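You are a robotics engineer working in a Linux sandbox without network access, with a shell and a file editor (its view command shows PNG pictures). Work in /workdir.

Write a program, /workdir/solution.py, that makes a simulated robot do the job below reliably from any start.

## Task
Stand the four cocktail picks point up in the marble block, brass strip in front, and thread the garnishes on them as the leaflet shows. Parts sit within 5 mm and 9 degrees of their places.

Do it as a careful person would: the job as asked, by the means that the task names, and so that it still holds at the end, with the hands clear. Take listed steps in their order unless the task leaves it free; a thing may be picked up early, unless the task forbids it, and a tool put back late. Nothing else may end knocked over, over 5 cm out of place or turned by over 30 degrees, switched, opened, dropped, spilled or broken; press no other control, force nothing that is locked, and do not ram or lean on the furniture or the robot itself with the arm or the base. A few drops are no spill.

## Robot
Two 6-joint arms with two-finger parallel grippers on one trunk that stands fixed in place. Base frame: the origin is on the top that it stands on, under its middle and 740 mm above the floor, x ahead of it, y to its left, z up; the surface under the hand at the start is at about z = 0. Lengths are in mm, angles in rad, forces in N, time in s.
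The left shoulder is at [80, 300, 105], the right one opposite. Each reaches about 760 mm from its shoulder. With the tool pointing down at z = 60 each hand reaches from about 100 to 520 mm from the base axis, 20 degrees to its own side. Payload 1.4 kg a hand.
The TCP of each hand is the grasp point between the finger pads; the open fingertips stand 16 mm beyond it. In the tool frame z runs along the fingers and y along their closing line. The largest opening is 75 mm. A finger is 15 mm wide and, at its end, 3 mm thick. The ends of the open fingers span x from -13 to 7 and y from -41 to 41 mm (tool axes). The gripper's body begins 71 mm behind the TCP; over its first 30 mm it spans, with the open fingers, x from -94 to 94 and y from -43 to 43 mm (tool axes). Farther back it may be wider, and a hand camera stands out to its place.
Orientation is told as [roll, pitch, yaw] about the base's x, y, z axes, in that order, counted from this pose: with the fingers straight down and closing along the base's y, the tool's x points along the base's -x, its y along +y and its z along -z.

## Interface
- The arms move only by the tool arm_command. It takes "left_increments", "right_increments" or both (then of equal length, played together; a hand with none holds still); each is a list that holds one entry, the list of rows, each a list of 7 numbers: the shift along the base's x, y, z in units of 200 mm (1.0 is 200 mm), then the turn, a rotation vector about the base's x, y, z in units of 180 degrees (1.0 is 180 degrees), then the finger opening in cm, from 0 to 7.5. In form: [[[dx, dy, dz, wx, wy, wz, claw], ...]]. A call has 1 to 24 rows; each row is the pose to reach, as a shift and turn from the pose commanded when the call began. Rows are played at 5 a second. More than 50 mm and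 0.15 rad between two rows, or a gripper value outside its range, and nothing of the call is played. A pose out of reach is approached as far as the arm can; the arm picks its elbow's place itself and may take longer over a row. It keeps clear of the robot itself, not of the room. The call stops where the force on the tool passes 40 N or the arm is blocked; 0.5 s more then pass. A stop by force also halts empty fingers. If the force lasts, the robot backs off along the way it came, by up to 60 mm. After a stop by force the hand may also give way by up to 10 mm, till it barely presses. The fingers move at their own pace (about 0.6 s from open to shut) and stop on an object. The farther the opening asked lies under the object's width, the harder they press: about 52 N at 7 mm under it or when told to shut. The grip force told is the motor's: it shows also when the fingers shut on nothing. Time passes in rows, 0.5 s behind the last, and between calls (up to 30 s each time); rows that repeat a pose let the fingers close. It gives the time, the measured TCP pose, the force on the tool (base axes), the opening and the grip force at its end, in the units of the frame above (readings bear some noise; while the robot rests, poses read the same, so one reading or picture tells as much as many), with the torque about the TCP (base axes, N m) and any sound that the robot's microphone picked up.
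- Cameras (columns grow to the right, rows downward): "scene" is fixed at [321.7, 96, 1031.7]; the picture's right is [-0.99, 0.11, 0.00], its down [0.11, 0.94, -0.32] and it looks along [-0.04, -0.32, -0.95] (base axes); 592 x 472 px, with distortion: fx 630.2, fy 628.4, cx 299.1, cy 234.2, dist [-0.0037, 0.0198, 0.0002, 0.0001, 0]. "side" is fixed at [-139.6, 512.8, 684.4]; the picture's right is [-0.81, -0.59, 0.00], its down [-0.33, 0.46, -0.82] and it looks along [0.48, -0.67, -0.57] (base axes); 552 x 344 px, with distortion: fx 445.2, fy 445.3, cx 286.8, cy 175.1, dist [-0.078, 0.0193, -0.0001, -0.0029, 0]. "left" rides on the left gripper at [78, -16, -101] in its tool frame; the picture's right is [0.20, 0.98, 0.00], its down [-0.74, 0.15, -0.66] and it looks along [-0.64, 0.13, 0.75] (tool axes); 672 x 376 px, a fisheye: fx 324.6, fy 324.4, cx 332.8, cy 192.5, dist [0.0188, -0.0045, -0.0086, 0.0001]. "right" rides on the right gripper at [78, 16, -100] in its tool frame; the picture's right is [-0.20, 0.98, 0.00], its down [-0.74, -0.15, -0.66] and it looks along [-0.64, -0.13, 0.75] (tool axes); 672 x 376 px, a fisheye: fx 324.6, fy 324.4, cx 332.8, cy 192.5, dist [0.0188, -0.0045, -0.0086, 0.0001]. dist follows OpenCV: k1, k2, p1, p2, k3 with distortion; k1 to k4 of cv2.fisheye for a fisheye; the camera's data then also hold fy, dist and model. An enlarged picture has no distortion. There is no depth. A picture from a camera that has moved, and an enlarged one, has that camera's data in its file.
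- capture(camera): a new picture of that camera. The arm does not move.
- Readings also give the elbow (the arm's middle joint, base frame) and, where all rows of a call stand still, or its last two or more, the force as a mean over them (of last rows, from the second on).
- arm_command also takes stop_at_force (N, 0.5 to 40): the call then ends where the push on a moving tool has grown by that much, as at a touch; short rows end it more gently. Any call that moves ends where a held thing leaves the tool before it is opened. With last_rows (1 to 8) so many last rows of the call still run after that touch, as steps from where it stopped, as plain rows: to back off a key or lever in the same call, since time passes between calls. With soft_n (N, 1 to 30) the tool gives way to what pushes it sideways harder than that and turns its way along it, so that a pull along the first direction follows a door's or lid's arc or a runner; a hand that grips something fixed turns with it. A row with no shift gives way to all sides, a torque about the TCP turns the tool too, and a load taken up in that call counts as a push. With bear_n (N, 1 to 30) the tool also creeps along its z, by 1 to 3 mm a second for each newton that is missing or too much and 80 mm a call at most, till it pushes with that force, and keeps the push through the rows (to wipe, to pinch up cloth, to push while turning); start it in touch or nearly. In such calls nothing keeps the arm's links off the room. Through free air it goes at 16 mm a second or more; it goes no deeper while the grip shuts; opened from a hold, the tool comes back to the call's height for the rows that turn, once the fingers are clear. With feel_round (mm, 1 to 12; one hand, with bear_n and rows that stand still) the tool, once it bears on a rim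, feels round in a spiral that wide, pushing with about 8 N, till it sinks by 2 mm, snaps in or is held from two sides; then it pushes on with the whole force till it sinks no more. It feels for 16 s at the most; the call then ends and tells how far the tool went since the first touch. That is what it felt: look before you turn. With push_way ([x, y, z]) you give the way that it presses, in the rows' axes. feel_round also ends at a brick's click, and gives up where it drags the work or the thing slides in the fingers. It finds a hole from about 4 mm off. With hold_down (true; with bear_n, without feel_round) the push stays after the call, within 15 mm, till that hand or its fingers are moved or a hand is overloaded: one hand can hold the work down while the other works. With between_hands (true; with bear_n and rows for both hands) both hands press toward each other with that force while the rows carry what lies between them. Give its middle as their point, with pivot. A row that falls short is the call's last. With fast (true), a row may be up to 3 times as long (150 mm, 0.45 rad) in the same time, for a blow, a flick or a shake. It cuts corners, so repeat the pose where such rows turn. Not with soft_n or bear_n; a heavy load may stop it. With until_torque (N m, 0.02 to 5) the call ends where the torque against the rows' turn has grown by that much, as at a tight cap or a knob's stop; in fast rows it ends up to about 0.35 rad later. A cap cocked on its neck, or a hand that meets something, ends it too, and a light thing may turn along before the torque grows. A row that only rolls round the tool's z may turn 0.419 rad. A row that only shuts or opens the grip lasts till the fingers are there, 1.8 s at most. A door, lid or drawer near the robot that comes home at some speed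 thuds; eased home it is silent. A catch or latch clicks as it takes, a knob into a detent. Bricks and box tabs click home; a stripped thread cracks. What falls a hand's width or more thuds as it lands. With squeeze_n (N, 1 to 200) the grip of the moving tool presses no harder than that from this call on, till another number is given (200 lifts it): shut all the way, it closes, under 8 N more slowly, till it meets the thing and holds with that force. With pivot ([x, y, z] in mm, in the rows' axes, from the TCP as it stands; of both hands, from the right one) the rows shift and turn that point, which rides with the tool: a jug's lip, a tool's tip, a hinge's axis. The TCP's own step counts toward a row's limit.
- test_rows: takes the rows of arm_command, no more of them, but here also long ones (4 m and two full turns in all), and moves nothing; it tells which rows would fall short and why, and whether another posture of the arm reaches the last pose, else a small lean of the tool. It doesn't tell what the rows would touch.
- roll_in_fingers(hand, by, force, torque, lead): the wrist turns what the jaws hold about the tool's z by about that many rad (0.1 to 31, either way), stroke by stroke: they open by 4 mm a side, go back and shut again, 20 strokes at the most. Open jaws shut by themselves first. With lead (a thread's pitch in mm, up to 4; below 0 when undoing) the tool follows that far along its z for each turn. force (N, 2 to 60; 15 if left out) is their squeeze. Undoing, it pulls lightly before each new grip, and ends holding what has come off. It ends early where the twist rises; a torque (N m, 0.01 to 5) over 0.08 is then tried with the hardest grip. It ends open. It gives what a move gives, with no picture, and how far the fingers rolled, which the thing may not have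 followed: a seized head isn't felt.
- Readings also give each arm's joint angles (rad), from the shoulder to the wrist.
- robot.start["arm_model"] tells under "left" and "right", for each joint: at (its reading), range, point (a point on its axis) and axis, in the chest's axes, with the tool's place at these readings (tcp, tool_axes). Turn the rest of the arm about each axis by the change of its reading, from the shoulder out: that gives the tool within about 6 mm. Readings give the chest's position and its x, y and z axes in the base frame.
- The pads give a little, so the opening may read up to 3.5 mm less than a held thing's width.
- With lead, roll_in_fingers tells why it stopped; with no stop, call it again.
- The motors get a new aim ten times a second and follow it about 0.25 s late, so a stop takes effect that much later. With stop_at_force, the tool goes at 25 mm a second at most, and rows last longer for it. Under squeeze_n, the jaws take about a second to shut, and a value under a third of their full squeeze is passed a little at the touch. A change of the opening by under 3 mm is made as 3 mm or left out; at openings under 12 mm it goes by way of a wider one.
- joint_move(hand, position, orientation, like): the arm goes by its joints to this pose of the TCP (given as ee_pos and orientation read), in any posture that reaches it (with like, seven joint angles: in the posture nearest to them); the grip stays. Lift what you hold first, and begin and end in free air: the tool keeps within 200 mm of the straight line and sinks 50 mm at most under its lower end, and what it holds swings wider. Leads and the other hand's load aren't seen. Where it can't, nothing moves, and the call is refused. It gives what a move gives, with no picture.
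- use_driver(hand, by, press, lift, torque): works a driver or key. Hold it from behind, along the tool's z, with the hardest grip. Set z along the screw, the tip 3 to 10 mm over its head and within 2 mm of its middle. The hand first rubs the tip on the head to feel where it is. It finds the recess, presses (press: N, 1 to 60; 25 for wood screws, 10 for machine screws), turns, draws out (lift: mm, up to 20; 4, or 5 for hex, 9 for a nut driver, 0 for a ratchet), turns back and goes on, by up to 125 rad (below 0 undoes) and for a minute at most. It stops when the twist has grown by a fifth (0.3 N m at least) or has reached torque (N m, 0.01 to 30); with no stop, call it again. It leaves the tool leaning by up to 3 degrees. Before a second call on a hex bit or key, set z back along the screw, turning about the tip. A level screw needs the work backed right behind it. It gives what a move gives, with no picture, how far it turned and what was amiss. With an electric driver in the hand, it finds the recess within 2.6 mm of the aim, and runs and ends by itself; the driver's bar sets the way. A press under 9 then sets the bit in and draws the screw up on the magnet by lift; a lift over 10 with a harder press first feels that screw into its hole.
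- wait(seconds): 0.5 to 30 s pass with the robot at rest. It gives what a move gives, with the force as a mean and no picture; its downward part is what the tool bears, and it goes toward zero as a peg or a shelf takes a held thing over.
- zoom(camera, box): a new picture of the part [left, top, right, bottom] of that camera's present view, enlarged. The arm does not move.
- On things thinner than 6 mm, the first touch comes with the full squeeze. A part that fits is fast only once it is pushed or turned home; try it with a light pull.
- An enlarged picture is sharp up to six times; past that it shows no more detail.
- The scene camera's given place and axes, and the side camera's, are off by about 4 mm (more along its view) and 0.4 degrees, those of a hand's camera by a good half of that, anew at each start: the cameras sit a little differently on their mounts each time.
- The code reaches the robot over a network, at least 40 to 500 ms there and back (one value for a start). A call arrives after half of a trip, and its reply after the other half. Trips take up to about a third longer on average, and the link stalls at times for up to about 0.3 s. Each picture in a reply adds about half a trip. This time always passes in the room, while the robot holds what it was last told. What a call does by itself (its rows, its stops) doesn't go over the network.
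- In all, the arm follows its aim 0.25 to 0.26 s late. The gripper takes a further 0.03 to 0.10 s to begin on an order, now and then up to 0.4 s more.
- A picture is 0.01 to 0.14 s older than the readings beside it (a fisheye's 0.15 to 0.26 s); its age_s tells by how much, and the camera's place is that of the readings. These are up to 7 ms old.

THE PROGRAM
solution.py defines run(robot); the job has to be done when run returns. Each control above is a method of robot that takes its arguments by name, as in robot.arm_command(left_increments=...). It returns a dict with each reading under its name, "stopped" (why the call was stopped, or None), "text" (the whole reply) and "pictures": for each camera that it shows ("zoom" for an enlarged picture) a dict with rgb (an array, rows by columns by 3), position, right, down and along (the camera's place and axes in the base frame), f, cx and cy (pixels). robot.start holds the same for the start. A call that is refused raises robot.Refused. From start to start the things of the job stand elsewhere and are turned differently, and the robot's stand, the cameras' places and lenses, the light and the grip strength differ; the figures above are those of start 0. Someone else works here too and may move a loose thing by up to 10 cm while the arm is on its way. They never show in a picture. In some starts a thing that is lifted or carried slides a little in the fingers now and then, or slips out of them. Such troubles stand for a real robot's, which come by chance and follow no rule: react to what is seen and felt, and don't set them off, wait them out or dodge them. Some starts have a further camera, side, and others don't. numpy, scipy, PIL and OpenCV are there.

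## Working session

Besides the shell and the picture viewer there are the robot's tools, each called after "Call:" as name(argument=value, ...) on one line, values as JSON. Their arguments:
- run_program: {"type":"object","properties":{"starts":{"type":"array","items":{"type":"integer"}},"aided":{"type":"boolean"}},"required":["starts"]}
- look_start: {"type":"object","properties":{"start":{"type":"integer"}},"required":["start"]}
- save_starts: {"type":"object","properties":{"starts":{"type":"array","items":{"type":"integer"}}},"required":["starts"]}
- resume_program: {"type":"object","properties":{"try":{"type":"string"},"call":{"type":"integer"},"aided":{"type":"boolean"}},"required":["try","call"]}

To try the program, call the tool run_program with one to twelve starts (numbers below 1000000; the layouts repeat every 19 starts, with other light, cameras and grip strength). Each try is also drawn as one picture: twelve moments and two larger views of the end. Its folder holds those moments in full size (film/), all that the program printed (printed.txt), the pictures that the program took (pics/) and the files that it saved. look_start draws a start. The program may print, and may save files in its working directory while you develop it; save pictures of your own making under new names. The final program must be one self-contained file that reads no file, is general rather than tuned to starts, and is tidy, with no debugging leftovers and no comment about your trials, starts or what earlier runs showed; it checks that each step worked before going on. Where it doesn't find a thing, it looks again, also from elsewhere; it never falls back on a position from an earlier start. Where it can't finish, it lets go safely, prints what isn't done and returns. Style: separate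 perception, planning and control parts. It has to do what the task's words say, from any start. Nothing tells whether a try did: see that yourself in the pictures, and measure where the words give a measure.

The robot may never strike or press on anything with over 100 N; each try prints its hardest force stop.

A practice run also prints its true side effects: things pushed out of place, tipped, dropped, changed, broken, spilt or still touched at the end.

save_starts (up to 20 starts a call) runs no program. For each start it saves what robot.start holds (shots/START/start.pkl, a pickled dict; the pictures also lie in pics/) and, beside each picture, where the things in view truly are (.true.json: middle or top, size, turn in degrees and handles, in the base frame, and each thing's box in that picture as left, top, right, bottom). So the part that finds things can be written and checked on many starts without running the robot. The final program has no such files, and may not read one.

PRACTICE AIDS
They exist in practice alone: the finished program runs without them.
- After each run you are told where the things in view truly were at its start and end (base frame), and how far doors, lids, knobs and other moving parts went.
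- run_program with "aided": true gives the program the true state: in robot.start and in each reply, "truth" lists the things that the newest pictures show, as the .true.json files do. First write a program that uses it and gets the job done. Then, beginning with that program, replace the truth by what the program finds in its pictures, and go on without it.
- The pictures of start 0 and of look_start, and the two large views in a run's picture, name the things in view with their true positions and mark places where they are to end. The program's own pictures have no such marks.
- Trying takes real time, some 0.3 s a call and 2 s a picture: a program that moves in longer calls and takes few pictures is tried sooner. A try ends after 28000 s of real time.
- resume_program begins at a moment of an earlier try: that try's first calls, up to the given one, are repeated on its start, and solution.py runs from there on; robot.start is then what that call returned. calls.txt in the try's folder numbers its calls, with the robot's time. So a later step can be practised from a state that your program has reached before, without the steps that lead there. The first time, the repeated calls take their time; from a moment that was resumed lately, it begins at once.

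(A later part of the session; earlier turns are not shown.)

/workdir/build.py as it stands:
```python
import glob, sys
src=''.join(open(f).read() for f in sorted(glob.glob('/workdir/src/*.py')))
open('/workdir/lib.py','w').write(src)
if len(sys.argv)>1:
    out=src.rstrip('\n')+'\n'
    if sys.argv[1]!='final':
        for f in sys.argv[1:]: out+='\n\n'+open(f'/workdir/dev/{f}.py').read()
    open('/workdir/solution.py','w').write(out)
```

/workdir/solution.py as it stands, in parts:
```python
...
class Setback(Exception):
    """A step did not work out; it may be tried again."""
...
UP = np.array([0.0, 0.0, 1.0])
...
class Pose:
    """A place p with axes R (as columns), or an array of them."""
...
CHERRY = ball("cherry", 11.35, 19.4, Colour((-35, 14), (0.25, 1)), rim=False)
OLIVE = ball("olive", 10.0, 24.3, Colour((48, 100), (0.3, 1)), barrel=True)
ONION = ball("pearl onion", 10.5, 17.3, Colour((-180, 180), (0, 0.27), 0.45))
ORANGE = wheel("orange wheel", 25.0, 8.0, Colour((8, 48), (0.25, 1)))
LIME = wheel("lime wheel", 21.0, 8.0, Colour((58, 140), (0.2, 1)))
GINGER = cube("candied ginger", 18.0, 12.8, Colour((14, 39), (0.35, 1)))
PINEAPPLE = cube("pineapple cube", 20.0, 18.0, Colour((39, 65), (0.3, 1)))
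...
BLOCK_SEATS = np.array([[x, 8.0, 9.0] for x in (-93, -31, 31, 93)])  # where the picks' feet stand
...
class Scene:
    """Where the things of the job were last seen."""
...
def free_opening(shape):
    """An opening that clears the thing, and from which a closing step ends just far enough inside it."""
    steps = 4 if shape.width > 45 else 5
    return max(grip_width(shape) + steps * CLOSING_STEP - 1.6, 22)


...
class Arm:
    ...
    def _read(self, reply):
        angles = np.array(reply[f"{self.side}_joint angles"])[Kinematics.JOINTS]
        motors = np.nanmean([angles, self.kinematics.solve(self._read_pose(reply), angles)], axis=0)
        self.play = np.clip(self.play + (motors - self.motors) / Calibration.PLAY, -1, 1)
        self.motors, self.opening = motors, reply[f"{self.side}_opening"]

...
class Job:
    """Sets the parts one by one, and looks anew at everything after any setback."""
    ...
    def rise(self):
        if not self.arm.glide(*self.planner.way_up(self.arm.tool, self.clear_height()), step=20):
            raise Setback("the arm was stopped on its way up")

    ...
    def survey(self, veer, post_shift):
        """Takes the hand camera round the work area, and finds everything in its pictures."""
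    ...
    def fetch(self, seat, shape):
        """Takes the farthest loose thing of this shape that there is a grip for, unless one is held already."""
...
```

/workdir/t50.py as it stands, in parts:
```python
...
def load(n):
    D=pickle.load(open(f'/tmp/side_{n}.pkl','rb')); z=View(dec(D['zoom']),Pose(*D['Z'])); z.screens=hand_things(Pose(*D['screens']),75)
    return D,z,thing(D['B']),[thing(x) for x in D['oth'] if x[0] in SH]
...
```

```bash
cd /workdir && cp dev/probe.py dev/dropplan.py && cat > dev/probe.py <<'E'
def run(robot):
    job = Job(robot); job.post_lookout = lambda *a: None
    arm = job.arm; out = []; air = []
    k0 = int(robot.start['pictures']['scene']['rgb'].sum())
    def cmd(claw, n, dz=0):
        r = robot.arm_command(right_increments=[[[0, 0, dz / 200, 0, 0, 0, claw / 10]] * n], squeeze_n=cmd.sq); arm._read(r)
        return r['right_opening'], r['right_grasp_force'], r['clock'], r['stopped']
    def spread(o):
        cmd.sq = 1; cmd(o - 9, 2); return cmd(o, 3)
    for rep in range(32):
        d = [-0.6, -0.3, 0, 0.3, 0.8, 1.4, 2.0, 2.6][rep % 8]
        air.append((d, spread(36), cmd(21 + d, 5), cmd(21 + d, 3, 3 * (-1) ** rep)))
    pickle.dump(air, open('air.pkl', 'wb'))
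    arm.squeeze = 30; arm.fingers(40); job.survey(0, 0)
    fingers = arm.fingers
    for i, shape in enumerate((ORANGE, LIME, CHERRY, CHERRY, OLIVE, OLIVE, ONION, GINGER, PINEAPPLE)):
        d = [0.0, 0.4][(k0 + i) % 2]
        def grip(o):
            if o: return fingers(o)
            w = shape.width; f = free_opening(shape)
            for rep in range(16):
                o0 = spread(f); a = cmd(w - 1.6 + d, 5); b = cmd(w - 1.6 + d, 3, 0.6 * (-1) ** rep)
                out.append((shape.name + str(i), d, w, o0, a, b))
            spread(f)
            raise Setback('p')
        arm.fingers = grip
        try: job.fetch(1, shape)
        except Setback as e: pass
    pickle.dump(out, open('grip.pkl', 'wb'))
    job.rise()
Scene.goal = lambda self, seat: self.block.pose @ Pose(BLOCK_SEATS[seat] + 44 * UP)
import pickle
E
python3 build.py probe
```

```text
(no output)
```

Call:
run_program(starts=[47011,1107,1126,606], aided=true)

```text
start 47011: the program ran to its end; ended at 1303 s after 838 calls; force stops 0; side effects: none; picture: runs/032_start47011/film.png
truly, at the start (base frame, mm): marble pick block middle [460.0, -225.0, 17.0], turned -89.0 degrees; steel cocktail pick middle [288.0, -426.0, 64.0], turned -93.0 degrees; red cherry middle [276.0, -289.0, 14.0], turned -88.0 degrees; orange wheel middle [334.0, -335.0, 8.0], turned -88.0 degrees; red cherry middle [273.0, -179.0, 14.0], turned -88.0 degrees; steel cocktail pick middle [333.0, -429.0, 64.0], turned -93.0 degrees; candied ginger middle [270.0, -346.0, 11.0], turned -88.0 degrees; lime wheel middle [217.0, -236.0, 8.0], turned -88.0 degrees; red cherry middle [220.0, -347.0, 14.0], turned -88.0 degrees; steel cocktail pick middle [378.0, -431.0, 64.0], turned -93.0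 degrees; green olive middle [214.0, -124.0, 16.0], turned -88.0 degrees; pearl onion middle [280.0, -234.0, 13.0], turned -88.0 degrees; green olive middle [337.0, -262.0, 16.0], turned -88.0 degrees; steel cocktail pick middle [423.0, -433.0, 64.0], turned -93.0 degrees; pineapple cube middle [264.0, -122.0, 13.0], turned -88.0 degrees; orange wheel middle [329.0, -130.0, 8.0], turned -88.0 degrees
truly, at the end (base frame, mm): marble pick block middle [460.0, -225.0, 17.0], turned -89.0 degrees; steel cocktail pick middle [288.0, -426.0, 64.0], turned -93.0 degrees; red cherry middle [276.0, -289.0, 14.0], turned -88.0 degrees; orange wheel middle [334.0, -336.0, 8.0], turned -88.0 degrees; red cherry middle [273.0, -178.0, 14.0], turned -89.0 degrees; steel cocktail pick middle [333.0, -429.0, 64.0], turned -93.0 degrees; candied ginger middle [270.0, -347.0, 11.0], turned -89.0 degrees; lime wheel middle [217.0, -233.0, 8.0], turned -85.0 degrees; red cherry middle [220.0, -348.0, 14.0], turned -88.0 degrees; steel cocktail pick middle [378.0, -431.0, 64.0], turned -93.0 degrees; green olive middle [214.0, -123.0, 16.0], turned -88.0 degrees; pearl onion middle [279.0, -233.0, 13.0], turned -90.0 degrees; green olive middle [338.0, -260.0, 16.0], turned -92.0 degrees; steel cocktail pick middle [423.0, -433.0, 64.0], turned -93.0 degrees; pineapple cube middle [265.0, -120.0, 13.0], turned -89.0 degrees; orange wheel middle [328.0, -129.0, 8.0], turned -89.0 degrees

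start 1107: the program ran to its end; ended at 1348 s after 841 calls; force stops 0; side effects: none; picture: runs/032_start1107/film.png
truly, at the start (base frame, mm): marble pick block middle [460.0, -225.0, 17.0], turned -89.0 degrees; steel cocktail pick middle [288.0, -426.0, 64.0], turned -93.0 degrees; red cherry middle [276.0, -289.0, 14.0], turned -88.0 degrees; orange wheel middle [334.0, -335.0, 8.0], turned -88.0 degrees; red cherry middle [273.0, -179.0, 14.0], turned -88.0 degrees; steel cocktail pick middle [333.0, -429.0, 64.0], turned -93.0 degrees; candied ginger middle [270.0, -346.0, 11.0], turned -88.0 degrees; lime wheel middle [217.0, -236.0, 8.0], turned -88.0 degrees; red cherry middle [220.0, -347.0, 14.0], turned -88.0 degrees; steel cocktail pick middle [378.0, -431.0, 64.0], turned -93.0 degrees; green olive middle [214.0, -124.0, 16.0], turned -88.0 degrees; pearl onion middle [280.0, -234.0, 13.0], turned -88.0 degrees; green olive middle [337.0, -262.0, 16.0], turned -88.0 degrees; steel cocktail pick middle [423.0, -433.0, 64.0], turned -93.0 degrees; pineapple cube middle [264.0, -122.0, 13.0], turned -88.0 degrees; orange wheel middle [329.0, -130.0, 8.0], turned -88.0 degrees
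truly, at the end (base frame, mm): marble pick block middle [460.0, -225.0, 17.0], turned -89.0 degrees; steel cocktail pick middle [288.0, -426.0, 64.0], turned -93.0 degrees; red cherry middle [276.0, -289.0, 14.0], turned -88.0 degrees; orange wheel middle [334.0, -336.0, 8.0], turned -88.0 degrees; red cherry middle [272.0, -178.0, 14.0], turned -89.0 degrees; steel cocktail pick middle [333.0, -429.0, 64.0], turned -93.0 degrees; candied ginger middle [274.0, -347.0, 11.0], turned -88.0 degrees; lime wheel middle [217.0, -236.0, 8.0], turned -86.0 degrees; red cherry middle [220.0, -348.0, 14.0], turned -88.0 degrees; steel cocktail pick middle [378.0, -431.0, 64.0], turned -93.0 degrees; green olive middle [214.0, -124.0, 16.0], turned -86.0 degrees; pearl onion middle [279.0, -234.0, 13.0], turned -90.0 degrees; green olive middle [337.0, -261.0, 16.0], turned -90.0 degrees; steel cocktail pick middle [423.0, -433.0, 64.0], turned -93.0 degrees; pineapple cube middle [265.0, -123.0, 13.0], turned -88.0 degrees; orange wheel middle [329.0, -129.0, 8.0], turned -88.0 degrees

start 1126: the program ran to its end; ended at 1452 s after 869 calls; force stops 0; side effects: none; picture: runs/032_start1126/film.png
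truly, at the start (base frame, mm): marble pick block middle [460.0, -225.0, 17.0], turned -89.0 degrees; steel cocktail pick middle [288.0, -426.0, 64.0], turned -93.0 degrees; red cherry middle [276.0, -289.0, 14.0], turned -88.0 degrees; orange wheel middle [334.0, -335.0, 8.0], turned -88.0 degrees; red cherry middle [273.0, -179.0, 14.0], turned -88.0 degrees; steel cocktail pick middle [333.0, -429.0, 64.0], turned -93.0 degrees; candied ginger middle [270.0, -346.0, 11.0], turned -88.0 degrees; lime wheel middle [217.0, -236.0, 8.0], turned -88.0 degrees; red cherry middle [220.0, -347.0, 14.0], turned -88.0 degrees; steel cocktail pick middle [378.0, -431.0, 64.0], turned -93.0 degrees; green olive middle [214.0, -124.0, 16.0], turned -88.0 degrees; pearl onion middle [280.0, -234.0, 13.0], turned -88.0 degrees; green olive middle [337.0, -262.0, 16.0], turned -88.0 degrees; steel cocktail pick middle [423.0, -433.0, 64.0], turned -93.0 degrees; pineapple cube middle [264.0, -122.0, 13.0], turned -88.0 degrees; orange wheel middle [329.0, -130.0, 8.0], turned -88.0 degrees
truly, at the end (base frame, mm): marble pick block middle [460.0, -225.0, 17.0], turned -89.0 degrees; steel cocktail pick middle [288.0, -426.0, 64.0], turned -93.0 degrees; red cherry middle [277.0, -286.0, 14.0], turned -89.0 degrees; orange wheel middle [335.0, -333.0, 8.0], turned -89.0 degrees; red cherry middle [274.0, -173.0, 14.0], turned -90.0 degrees; steel cocktail pick middle [333.0, -429.0, 64.0], turned -93.0 degrees; candied ginger middle [270.0, -344.0, 11.0], turned -88.0 degrees; lime wheel middle [220.0, -235.0, 8.0], turned -83.0 degrees; red cherry middle [220.0, -344.0, 14.0], turned -89.0 degrees; steel cocktail pick middle [378.0, -431.0, 64.0], turned -93.0 degrees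; green olive middle [215.0, -119.0, 16.0], turned -89.0 degrees; pearl onion middle [281.0, -229.0, 13.0], turned -91.0 degrees; green olive middle [338.0, -258.0, 16.0], turned -90.0 degrees; steel cocktail pick middle [423.0, -433.0, 64.0], turned -93.0 degrees; pineapple cube middle [281.0, -113.0, 13.0], turned -106.0 degrees; orange wheel middle [332.0, -129.0, 8.0], turned -90.0 degrees

start 606: the program ran to its end; ended at 1611 s after 840 calls; force stops 0; side effects: gp cherry02 broken; gp lime11 broken; picture: runs/032_start606/film.png
truly, at the start (base frame, mm): marble pick block middle [437.0, -143.0, 17.0], turned -87.0 degrees; steel cocktail pick middle [311.0, -381.0, 64.0], turned -84.0 degrees; red cherry middle [256.0, -181.0, 14.0], turned -95.0 degrees; orange wheel middle [308.0, -234.0, 8.0], turned -95.0 degrees; red cherry middle [266.0, -72.0, 14.0], turned -95.0 degrees; steel cocktail pick middle [356.0, -377.0, 64.0], turned -84.0 degrees; candied ginger middle [242.0, -237.0, 11.0], turned -95.0 degrees; lime wheel middle [203.0, -121.0, 8.0], turned -95.0 degrees; red cherry middle [193.0, -233.0, 14.0], turned -95.0 degrees; steel cocktail pick middle [401.0, -372.0, 64.0], turned -84.0 degrees; green olive middle [214.0, -10.0, 16.0], turned -95.0 degrees; pearl onion middle [266.0, -127.0, 13.0], turned -95.0 degrees; green olive middle [320.0, -162.0, 16.0], turned -95.0 degrees; steel cocktail pick middle [445.0, -367.0, 64.0], turned -84.0 degrees; pineapple cube middle [264.0, -14.0, 13.0], turned -95.0 degrees; orange wheel middle [327.0, -29.0, 8.0], turned -95.0 degrees
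truly, at the end (base frame, mm): marble pick block middle [437.0, -143.0, 17.0], turned -87.0 degrees; steel cocktail pick middle [311.0, -381.0, 64.0], turned -84.0 degrees; red cherry middle [256.0, -182.0, 14.0], turned -95.0 degrees; orange wheel middle [308.0, -235.0, 8.0], turned -95.0 degrees; red cherry middle [265.0, -72.0, 14.0], turned -95.0 degrees; steel cocktail pick middle [356.0, -377.0, 64.0], turned -84.0 degrees; candied ginger middle [244.0, -236.0, 11.0], turned -96.0 degrees; lime wheel middle [203.0, -119.0, 8.0], turned -95.0 degrees; red cherry middle [193.0, -233.0, 14.0], turned -95.0 degrees; steel cocktail pick middle [401.0, -372.0, 64.0], turned -84.0 degrees; green olive middle [215.0, -10.0, 16.0], turned -95.0 degrees; pearl onion middle [267.0, -128.0, 13.0], turned -94.0 degrees; green olive middle [320.0, -162.0, 16.0], turned -96.0 degrees; steel cocktail pick middle [445.0, -367.0, 64.0], turned -84.0 degrees; pineapple cube middle [264.0, -16.0, 13.0], turned -96.0 degrees; orange wheel middle [333.0, -25.0, 8.0], turned -106.0 degrees
```

```bash
cd /workdir && cat > t72.py <<'E'
import pickle,glob,collections,sys,os
import numpy as np
for d in sorted(glob.glob(f'runs/{sys.argv[1]}*')):
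    if os.path.exists(d+'/air.pkl'):
        A=collections.defaultdict(list)
        for dl,o,a,b in pickle.load(open(d+'/air.pkl','rb')): A[dl].append(f'{o[0]}>{a[0]}'+(f'>{b[0]}' if abs(b[0]-a[0])>.15 else ''))
        print(d[5:],' | '.join(f'{21+k}: '+' '.join(f'{x}x{n}' for x,n in collections.Counter(v).items()) for k,v in A.items()))
    G=collections.defaultdict(list)
    for nm,name,w,o0,x,y in pickle.load(open(d+'/grip.pkl','rb')): G[nm,name].append(f'{w-x[0]:.1f}/{x[1]:.0f}'+(f'>{w-y[0]:.1f}/{y[1]:.0f}' if abs(y[0]-x[0])>.25 else '')+('S' if x[3] or y[3] else ''))
    for (nm,name),v in G.items(): print('  ',nm[:4],name,' '.join(x if i==0 or x!=v[i-1] else '.' for i,x in enumerate(v)))
E
python3 t72.py 032
```

```text
032_start1107 20.4: 35.9>20.7x1 35.9>20.0x1 35.5>20.7x2 | 20.7: 35.9>20.0x2 35.5>19.6x2 | 21: 35.9>20.0x2 35.5>20.7x2 | 21.3: 35.9>20.0x1 35.9>20.7x1 35.5>19.6x2 | 21.8: 35.9>20.0x1 35.9>20.0>19.6x1 35.5>20.7x2 | 22.4: 35.9>22.9x1 35.5>22.6x3 | 23.0: 35.9>22.9x1 35.5>20.7x1 35.5>22.6x2 | 23.6: 35.9>22.9x1 35.5>22.6x2 35.5>23.7x1
   oran 0.4 1.9/2 2.3/3 1.9/3 2.6/3 1.2/2 1.9/2 1.5/1 1.5/2 1.2/2S 1.9/2 2.3/2 1.2/1S . 1.5/2 . 1.2/1
   lime 0.0 2.0/2 2.4/4 2.0/2 2.4/4 1.3/2 1.3/1 0.9/1 2.0/2 1.7/1 1.7/1S 2.0/2 . 2.4/2 2.0/2 2.8/3 2.0/2
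   cher 0.4 1.6/2 2.0/3 2.3/4 1.2/0 2.0/2 2.3/4 2.0/2 2.3/4 2.0/3 2.3/4 1.2/0 1.6/2 2.0/4 1.2/1 2.3/5 2.0/2
   cher 0.0 2.3/3 1.2/0 . . . 2.3/2 2.0/1 2.0/0 1.6/1 2.3/2 1.2/0 2.0/2 2.7/3 2.3/2 2.0/1 2.3/3
   oliv 0.4 1.9/6 . . . . 1.1/4 1.5/5 . 1.9/6 . . 1.9/5 1.9/6 1.1/3 1.5/4 1.5/5
   oliv 0.0 1.9/4 2.2/5 1.9/2 2.2/4 1.1/0 1.9/2 2.2/4 1.1/1 1.9/2 2.2/4 3.0/8 2.2/4 1.9/2 1.5/2 2.2/3 2.2/5
   pear 0.4 1.4/6 . 1.0/2 1.4/8 1.4/6 1.0/2 1.8/9 1.4/6 1.0/2 1.4/5 1.0/1 1.8/8 1.0/3 1.0/1 1.8/8 1.4/7
   cand 0.0 0.2/6 0.2/7 0.2/6 . . . . . . . . . . . . .
   pine 0.4 0.8/8 1.1/0 2.6/3 1.5/0 2.2/1 . 2.6/4 2.2/1 . 1.1/0 . . 2.2/0 2.6/3 1.5/0 .
032_start1126 20.4: 36.0>20.0x3 36.0>21.0x1 | 20.7: 36.0>20.0x4 | 21: 36.0>21.0x1 36.0>20.0x2 36.0>21.2x1 | 21.3: 36.0>21.0x2 36.2>20.2x1 36.0>20.0x1 | 21.8: 36.0>20.0x3 36.2>21.2x1 | 22.4: 36.0>23.0x3 36.2>23.2>20.0x1 | 23.0: 36.0>24.0>21.0x1 36.0>23.0x2 36.0>24.0>22.5x1 | 23.6: 36.0>23.0x4
   oran 0.0 1.5/1S 1.5/1 1.2/1 . 2.0/2 2.5/2 2.2/2 1.0/1 1.8/2 2.5/2 1.2/1 2.0/1 2.5/2 1.5/1 2.0/2 2.5/3
   lime 0.4 2.2/2 2.0/2 1.8/2 2.2/3 2.0/2 2.5/2 1.2/1 2.0/2 2.5/3 2.0/2 1.2/0 2.0/1 2.0/0 2.0/1 2.5/2 .
   cher 0.0 2.2/4 1.9/2 2.2/4 1.9/2 2.2/4 1.9/3 2.5/3 2.2/2 1.9/1 1.7/1 2.5/2 2.2/1 1.9/1 2.7/2 2.5/1 2.2/0
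   cher 0.4 1.9/2 1.7/1 1.7/0 2.5/2 2.2/2 2.7/2 2.2/2 . 2.7/3 1.5/1 1.5/0 . . . 2.2/2 1.9/2
   oliv 0.0 1.5/5 1.0/2 2.0/7 1.8/6 1.2/3 1.5/5S 1.5/5 1.8/6 1.2/3 0.8/2 1.8/6 . . . 1.2/3 1.5/4S
   oliv 0.4 2.0/2 2.5/3 2.0/2 1.8/1 2.2/3 2.0/2 2.5/4 1.2/1 2.0/2 2.5/3 2.0/2 2.5/4 2.0/2 2.5/4 2.0/2 2.5/4
   pear 0.0 1.5/6 . 1.5/6S 1.0/3 1.5/9 1.5/6 . . 1.5/6S 1.0/3 1.5/9 1.2/3 1.0/1 1.2/3 1.0/1 1.5/8
   cand 0.4 -0.5/1 . -0.2/6 -0.5/2 -0.5/0 -0.2/6 -0.5/3 -0.8/1 -0.2/6 -0.5/2 -0.8/1 0.2/6 . 0.0/6 . .
   pine 0.0 -1.8/2 -1.8/3 -1.8/2 -1.8/3 . -1.5/3 -1.8/2 -1.5/3 -1.5/4 . . -1.5/3 -1.5/4 . -1.5/5 .
032_start47011 20.4: 36.0>20.0x1 36.0>20.9x2 35.7>19.7x1 | 20.7: 36.0>20.0x2 36.0>20.9x1 35.7>19.7x1 | 21: 36.0>20.0x1 36.0>20.9x2 35.7>19.7x1 | 21.3: 36.0>20.0x3 35.7>19.7x1 | 21.8: 36.0>20.9x1 36.0>20.0>20.6x1 36.0>20.0x1 35.7>20.9x1 | 22.4: 36.0>22.9x3 35.7>20.9x1 | 23.0: 36.0>22.9x2 36.0>24.1>20.9x1 35.7>22.9x1 | 23.6: 36.0>22.9x2 35.7>22.9x2
   oran 0.4 1.9/2 2.4/4 1.3/1 1.9/2 2.4/3 1.9/2 1.6/2 2.4/2 1.0/1S 1.9/2 2.4/2 1.9/2 2.4/3 2.2/2 2.7/3 2.2/2
   lime 0.0 1.7/2 2.3/3 2.0/2 2.3/3 2.0/2 2.3/4 2.0/2 2.3/4 1.4/1 2.0/2 1.7/2 2.3/3 1.1/1 2.0/2 2.3/2 1.4/0
   cher 0.4 1.8/2 1.5/2 2.1/3 1.8/2 2.4/4 2.1/2 2.4/3 2.1/2 2.4/3 2.1/3 2.4/4 1.5/1 2.1/2 1.8/2 2.4/3 1.8/2
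   cher 0.0 1.8/0 1.8/1 . 2.4/2 2.1/2 2.1/1 2.7/3 1.5/1 2.4/1 2.1/2 2.7/3 2.4/2 1.5/0 2.1/2 2.1/1 1.8/0
   oliv 0.4 1.4/4 1.2/2 2.0/6 . . . 1.4/3 1.7/5 1.4/3 1.7/4 1.7/5 1.4/3 1.7/4 1.4/2 1.7/4 2.0/4>1.7/5
   oliv 0.0 2.3/3 2.0/1 2.6/4 1.4/0S 2.0/2 1.2/0 2.0/1 1.7/1 2.3/2 1.4/0 1.2/1 2.0/1 1.7/1 . 2.3/2 1.2/0
   pear 0.4 1.3/5 1.3/6 . 1.3/7 1.3/6 . . . 1.0/3 1.6/8 1.0/3 1.3/5 . 1.3/6 1.0/2 1.6/9
   cand 0.0 0.0/6 . . . . . . . . . . . 0.0/7 0.0/6 0.0/5 0.0/6
   pine 0.4 0.9/8 3.8/48 2.0/5 . 2.0/6 . 1.7/3 1.4/2 1.4/1 1.7/4 2.0/5 . . 2.0/6 1.7/3 2.0/4
032_start606 20.4: 36.0>20.0x1 36.2>21.1x1 36.2>20.2x1 36.2>18.6>18.1x1 | 20.7: 36.0>21.0x1 36.2>20.2x1 36.2>21.1x2 | 21: 36.0>20.0x1 36.2>20.2x1 36.2>21.1x2 | 21.3: 36.0>20.2x1 36.2>20.2x2 36.2>21.1x1 | 21.8: 36.2>20.2x2 36.2>21.1x2 | 22.4: 36.2>23.0x1 36.2>22.9>20.2x1 36.2>21.1x1 36.2>20.2>22.1x1 | 23.0: 36.2>23.0x2 36.2>23.2x1 36.2>21.3x1 | 23.6: 36.2>24.2x1 36.2>23.0x1 36.2>23.2x1 36.3>23.4x1
   oran 0.0 2.2/0 2.8/2 2.6/2 2.3/0 . 2.2/1 2.8/1 2.6/1 1.7/0 2.5/1 1.4/0 . . . 2.3/1 1.2/0
   lime 0.4 1.8/2 2.2/3 1.7/2 2.2/3 1.7/2 2.2/3 2.3/4 1.8/2 1.0/0 2.2/0 . 1.0/0 . 2.2/0 . 1.0/0
   cher 0.0 2.1/4 1.7/2 2.1/4 2.4/4 1.3/0 1.7/2 2.1/4 1.7/2 1.4/2 1.3/1 1.7/2 2.1/3 1.7/2 1.6/2S 1.9/3 2.2/3
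   cher 0.4 1.3/4 1.4/4 1.4/5 . . . 0.8/3 1.3/0 2.2/0 1.1/0 3.2/0 2.1/0 . . 0.3/0>3.3/0 3.2/0
   oliv 0.0 1.9/4 2.1/5 1.4/2S 1.8/3 1.4/2 1.8/3 1.9/4 2.1/4 2.1/5 2.1/4 2.1/5 1.6/3 1.9/4 2.1/5 . 1.4/3S
   oliv 0.4 2.1/2 2.6/3 2.1/2 2.6/4 1.3/0 2.1/2 2.4/3 2.1/2 2.4/3 2.1/2 2.6/3 1.4/0 2.1/2 2.4/3 2.1/1 2.4/3
   pear 0.0 1.8/51S 1.2/8 2.0/51S 1.2/9 -2.4/0>0.5/1S 0.8/4 1.2/9 1.2/6 0.7/2 1.2/7 0.7/3 0.8/4 1.3/9 1.2/6 0.5/2S 1.2/7
   cand 0.4 0.2/5 0.2/6 . . . 0.2/5 0.2/6 0.2/5 . . . 0.2/6 0.2/5 . . 0.2/6
   pine 0.0 1.4/4S 1.1/1 1.4/4S 1.6/4 1.1/2 1.4/4S 1.6/5 1.8/4 1.8/5 . . . . 1.6/6 1.6/5 1.8/5
```

```bash
cd /workdir && python3 - <<'E'
import pickle
def show(d,nm,idx):
    G=[g for g in pickle.load(open(f'runs/032_start{d}/grip.pkl','rb')) if g[0].startswith(nm)]
    for i in idx:
        _,dl,w,o,a,b=G[i]; p=G[i-1][5][2] if i else o[2]
        print(d,nm,i,f'spread {o[2]-p:.2f}s {o[0]} | {a[2]-o[2]:.2f}s {a[0]} {a[1]} {(a[3] or "")[:70]} | {b[2]-a[2]:.2f}s {b[0]} {b[1]} {(b[3] or "")[:90]}')
show(606,'pearl',range(6)); show(606,'cherry3',range(5,16)); show(606,'lime',range(6,11)); show(47011,'pine',range(3))
for x in pickle.load(open('runs/032_start606/air.pkl','rb')):
    if x[2][0]<19.5 or abs(x[2][0]-x[3][0])>.3: print(x, round(x[2][2]-x[1][2],2))
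E
```

```text
606 pearl 0 spread 0.00s 34.9 | 3.40s 19.2 51.3  | 0.70s 19.2 52.4 stopped in row 1 (right hand): the held thing left the tool; the commanded pose is now the
606 pearl 1 spread 3.30s 34.2 | 2.70s 19.8 8.5  | 1.70s 19.8 8.8 
606 pearl 2 spread 3.10s 34.7 | 3.60s 19.0 51.3 stopped in row 5 (right hand): the held thing left the tool; the comma | 1.50s 19.0 51.3 
606 pearl 3 spread 3.70s 34.1 | 2.70s 19.8 8.9  | 1.50s 19.8 8.7 
606 pearl 4 spread 3.00s 34.7 | 3.20s 23.4 0.1 stopped in row 5 (right hand): the held thing left the tool; the comma | 1.50s 20.5 1.3 
606 pearl 5 spread 3.30s 34.6 | 2.70s 20.2 3.7  | 1.50s 20.2 3.8 
606 cherry3 5 spread 3.20s 36.3 | 2.80s 21.3 4.9  | 1.50s 21.3 5.1 
606 cherry3 6 spread 3.30s 36.3 | 2.50s 21.9 3.0  | 1.50s 21.9 2.9 
606 cherry3 7 spread 3.20s 35.8 | 3.00s 21.4 0.0  | 1.50s 21.4 0.0 
606 cherry3 8 spread 3.00s 36.5 | 2.70s 20.5 0.1  | 1.50s 20.5 0.1 
606 cherry3 9 spread 2.90s 36.5 | 2.60s 21.6 0.1  | 1.50s 21.6 0.1 
606 cherry3 10 spread 3.10s 35.5 | 3.30s 19.5 0.0  | 2.00s 19.5 0.0 
606 cherry3 11 spread 3.00s 36.6 | 2.70s 20.6 0.2  | 1.60s 20.6 0.0 
606 cherry3 12 spread 3.30s 36.6 | 2.90s 20.6 0.1  | 1.50s 20.6 0.1 
606 cherry3 13 spread 3.30s 36.6 | 2.80s 20.6 0.0  | 1.50s 20.6 0.1 
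606 cherry3 14 spread 3.20s 35.5 | 3.30s 22.4 0.0  | 2.10s 19.4 0.0 
606 cherry3 15 spread 3.00s 35.7 | 3.20s 19.5 0.1  | 2.10s 19.4 0.4 
606 lime 6 spread 3.50s 54.9 | 3.00s 39.7 3.5  | 1.60s 39.7 3.8 
606 lime 7 spread 3.10s 55.7 | 2.80s 40.2 2.4  | 1.50s 40.2 2.6 
606 lime 8 spread 3.30s 55.2 | 2.70s 41.0 0.0  | 1.60s 41.0 0.0 
606 lime 9 spread 3.10s 55.8 | 2.70s 39.8 0.0  | 1.50s 39.8 0.1 
606 lime 10 spread 3.10s 55.8 | 2.80s 39.8 0.2  | 1.60s 39.8 0.0 
47011 pine 0 spread 0.00s 33.9 | 2.30s 19.1 7.8  | 1.20s 19.1 8.2 
47011 pine 1 spread 2.40s 33.1 | 2.30s 16.2 48.0  | 1.20s 16.2 47.6 
47011 pine 2 spread 2.50s 33.1 | 2.40s 18.0 5.0  | 1.20s 18.0 5.4 
(1.4, (36.2, 0.0, 101.8, None), (22.9, 1.7, 104.8, None), (20.2, 0.0, 106.9, None)) 3.0
(-0.6, (36.2, 0.1, 182.7, None), (18.6, 0.0, 186.1, None), (18.1, 0.0, 188.3, None)) 3.4
(1.4, (36.2, 0.1, 220.9, None), (20.2, 0.1, 224.0, None), (22.1, 3.1, 226.3, None)) 3.1
```

```bash
cd /workdir && python3 - <<'E'
import pickle,glob
L=pickle.load(open('runs/030_start1124/log.pkl','rb'))['log']
for want in ('zoom','capture'):
    r=[r for n,k,r in L if n==want][0]; print(want,list(r), r['text'][:300])
for f in sorted(glob.glob('runs/00*/log.pkl')):
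    L=pickle.load(open(f,'rb')); L=L['log'] if isinstance(L,dict) else L
    T=[l for l in L if l[0]=='test_rows']
    if T: print(f,list(T[0][2]),T[0][2]['text'][:200]); break
for f in sorted(glob.glob('runs/024*/grip.pkl')):
    for mode,seq in pickle.load(open(f,'rb'))[:12]: print(mode,' '.join(f'{s[0]}@{s[2]-seq[0][2]:.1f}' for s in seq))
E
```

```text
zoom ['stopped', 'text', '4.17 times; it has an f, cx and cy of its own'] 4.17 times; it has an f, cx and cy of its own
capture ['stopped', 'text', 'taken'] taken
0 60.1@0.0 0.0@4.5 0.0@5.4 0.0@6.3 0.0@7.2
1 59.8@0.0 49.9@0.9 34.8@1.9 20.0@2.9 4.7@3.8
2 60.1@0.0 43.9@1.4 14.0@3.3 0.0@5.2 0.0@7.1
3 60.1@0.0 48.1@1.0 29.9@2.2 17.9@3.1 0.0@4.3 0.0@5.2 0.0@6.0
0 60.3@0.0 0.0@4.4 0.0@5.2 0.0@6.1 0.0@7.0
1 60.1@0.0 42.1@1.4 12.2@3.5 0.3@4.4 0.3@5.3
2 60.1@0.0 50.2@0.9 23.1@2.8 0.0@4.7 0.0@6.6
3 60.1@0.0 49.9@0.9 32.0@2.1 16.9@3.1 0.0@4.3 0.0@5.2 0.0@6.1
0 60.3@0.0 0.8@4.3 0.8@5.2 0.8@6.1 0.8@7.0
1 59.5@0.0 40.6@1.6 25.5@2.5 13.5@3.4 0.0@4.3
2 59.8@0.0 40.8@1.6 13.8@3.5 0.0@5.4 0.0@7.3
3 59.8@0.0 49.7@1.0 31.7@2.2 16.6@3.1 0.0@4.3 0.0@5.2 0.0@6.1
0 58.8@0.0 0.0@4.2 0.0@5.1 0.0@5.9 0.0@6.8
1 60.3@0.0 51.1@0.9 39.2@1.8 24.4@2.6 12.2@3.5
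2 60.3@0.0 50.3@0.9 20.4@2.9 0.0@4.8 0.0@6.7
3 59.9@0.0 50.0@1.0 31.8@2.1 16.6@3.1 0.0@4.3 0.0@5.1 0.0@6.0
0 59.6@0.0 0.0@4.4 0.0@5.3 0.0@6.2 0.0@7.1
1 60.3@0.0 42.2@1.4 30.3@2.3 15.9@3.1 0.0@4.0
2 59.6@0.0 50.3@0.9 17.4@2.9 0.0@4.8 0.0@6.6
3 59.6@0.0 49.6@0.9 31.8@2.0 19.6@2.9 0.0@4.0 0.0@4.9 0.0@5.8
0 59.9@0.0 0.0@4.4 0.0@5.3 0.0@6.1 0.0@7.0
1 59.6@0.0 41.4@1.4 26.6@2.4 14.4@3.3 0.0@4.1
2 59.9@0.0 50.0@0.9 22.9@2.7 0.0@4.6 0.0@6.4
3 59.9@0.0 42.2@1.4 25.9@2.5 12.2@3.4 0.4@4.5 0.4@5.4 0.4@6.2
```

```bash
cd /workdir && python3 - <<'E'
import pickle,glob,collections
for f in sorted(glob.glob('runs/022*/grip.pkl')):
    G=collections.defaultdict(list)
    for nm,name,w,o0,x,y in pickle.load(open(f,'rb')):
        if name.startswith('P200') and nm[:4] in('oran','lime'): G[nm,name].append((o0[0]-w,w-x[0],x[1],x[2]-o0[2]))
    for (nm,name),v in G.items():
        dent=0; s=[]
        for i,(o,q,F,t) in enumerate(v):
            d=q-F/1.5
            if i==0 or d>dent+0.45 or o<-0.3 or q>3.1: s.append(f'{i}:[{o:.1f}]{q:.1f}/{F:.1f}@{t:.1f}'); dent=max(dent,d)
        print(f[14:18],nm[:4],name,' '.join(s),' last',[ (round(a[1],1),a[2]) for a in v[-3:]])
import numpy as np
O=[o0[0]-w for f in glob.glob('runs/022*/grip.pkl') for nm,name,w,o0,x,y in pickle.load(open(f,'rb')) if name=='P200' and nm[:4] in('oran','lime')]
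print(collections.Counter(np.round(np.array(O)*2)/2))
E
```

```text
1003 oran P200 0:[0.7]3.7/4.6@1.4 2:[0.7]3.5/4.9@1.1 5:[1.0]3.2/3.5@1.1 6:[0.7]3.7/4.7@1.1 9:[1.0]3.2/3.7@1.1 10:[1.0]3.2/4.3@1.1 12:[1.0]3.2/4.1@1.0 13:[0.7]3.7/4.9@1.1 15:[0.7]3.5/5.1@1.2 17:[1.0]3.5/4.1@1.1 19:[1.0]3.2/3.2@1.1 20:[1.0]3.2/4.3@1.1 21:[1.0]3.5/4.8@1.1 23:[1.0]3.2/3.9@1.0 24:[0.7]3.5/4.6@1.1 27:[0.7]4.5/7.9@1.2 29:[1.0]3.2/3.6@1.1 30:[0.7]3.5/5.1@1.1 32:[1.0]3.2/4.0@1.0 33:[0.7]3.7/4.8@1.1 35:[1.0]3.5/5.2@1.1 37:[1.0]3.5/4.8@1.1 39:[1.0]3.2/3.9@1.1 40:[1.0]3.2/3.9@1.0 41:[1.0]3.7/4.8@1.0 43:[1.0]3.5/4.4@1.1 45:[1.0]3.2/3.9@1.0 46:[0.7]3.7/5.1@1.2 48:[0.7]4.5/8.3@1.1  last [(np.float64(2.2), 2.4), (np.float64(4.5), 8.3), (np.float64(2.2), 1.9)]
1007 oran P200b 0:[1.2]1.6/0.0@1.3  last [(np.float64(1.6), 0.0), (np.float64(1.6), 0.1), (np.float64(1.6), 0.1)]
101/ oran P200b 0:[2.0]1.9/1.3@1.0 2:[1.5]3.2/4.0@1.0 5:[1.5]3.2/4.2@1.0 8:[1.2]2.2/0.2@1.5  last [(np.float64(1.6), 0.0), (np.float64(1.6), 0.1), (np.float64(1.6), 0.1)]
101/ lime P200 0:[0.4]2.2/3.1@1.0 4:[0.6]3.3/5.6@1.4 5:[0.6]3.3/6.0@1.0 6:[0.6]2.2/0.8@1.0 7:[0.6]2.2/0.0@1.0  last [(np.float64(2.0), 0.1), (np.float64(2.0), 0.1), (np.float64(2.0), 0.0)]
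1020 oran P200b 0:[1.4]1.5/0.0@1.1  last [(np.float64(1.5), 0.1), (np.float64(1.5), 0.2), (np.float64(1.5), 0.0)]
606/ lime P200b 0:[1.8]1.7/2.4@1.4 3:[1.0]1.4/0.0@1.4 15:[1.0]2.0/0.0@1.3  last [(np.float64(1.7), 0.1), (np.float64(1.7), 0.0), (np.float64(1.7), 0.0)]
606/ oran P200 0:[0.2]2.2/2.2@1.6 2:[1.0]3.1/4.2@1.5 3:[1.0]3.3/4.8@1.3 4:[0.9]3.1/3.8@1.3 5:[1.0]3.3/4.4@1.4 6:[0.9]3.1/4.3@1.4 7:[0.9]3.1/3.7@1.2 8:[0.9]3.4/4.4@1.4 10:[1.0]3.3/3.8@1.3 13:[1.0]3.3/4.7@1.4 14:[0.9]3.1/4.3@1.4 16:[1.0]3.1/4.1@1.3 17:[1.0]3.3/4.4@1.4 20:[1.0]3.3/4.9@1.5 21:[0.9]3.4/4.7@1.4 22:[0.6]3.1/4.5@1.3 23:[0.9]3.1/4.2@1.2 24:[0.9]3.3/4.8@1.3 25:[0.7]3.4/4.6@1.3 26:[0.6]3.3/4.1@1.3 27:[0.9]3.1/3.8@1.4 28:[0.9]3.3/4.9@1.4 29:[0.6]3.1/3.9@1.3 32:[0.7]3.3/4.6@1.3 33:[0.7]3.1/4.4@1.3 34:[0.7]3.1/4.1@1.2 37:[1.0]3.1/3.6@1.4 38:[0.9]3.3/4.7@1.3 39:[0.7]3.1/4.5@1.3 40:[0.9]3.3/4.5@1.3 41:[0.7]3.3/3.5@1.3 43:[1.0]3.1/4.2@1.3 46:[1.0]3.3/4.2@1.5  last [(np.float64(2.3), 2.8), (np.float64(3.0), 3.9), (np.float64(3.0), 4.0)]
Counter({np.float64(1.0): 75, np.float64(0.5): 74, np.float64(0.0): 1})
```

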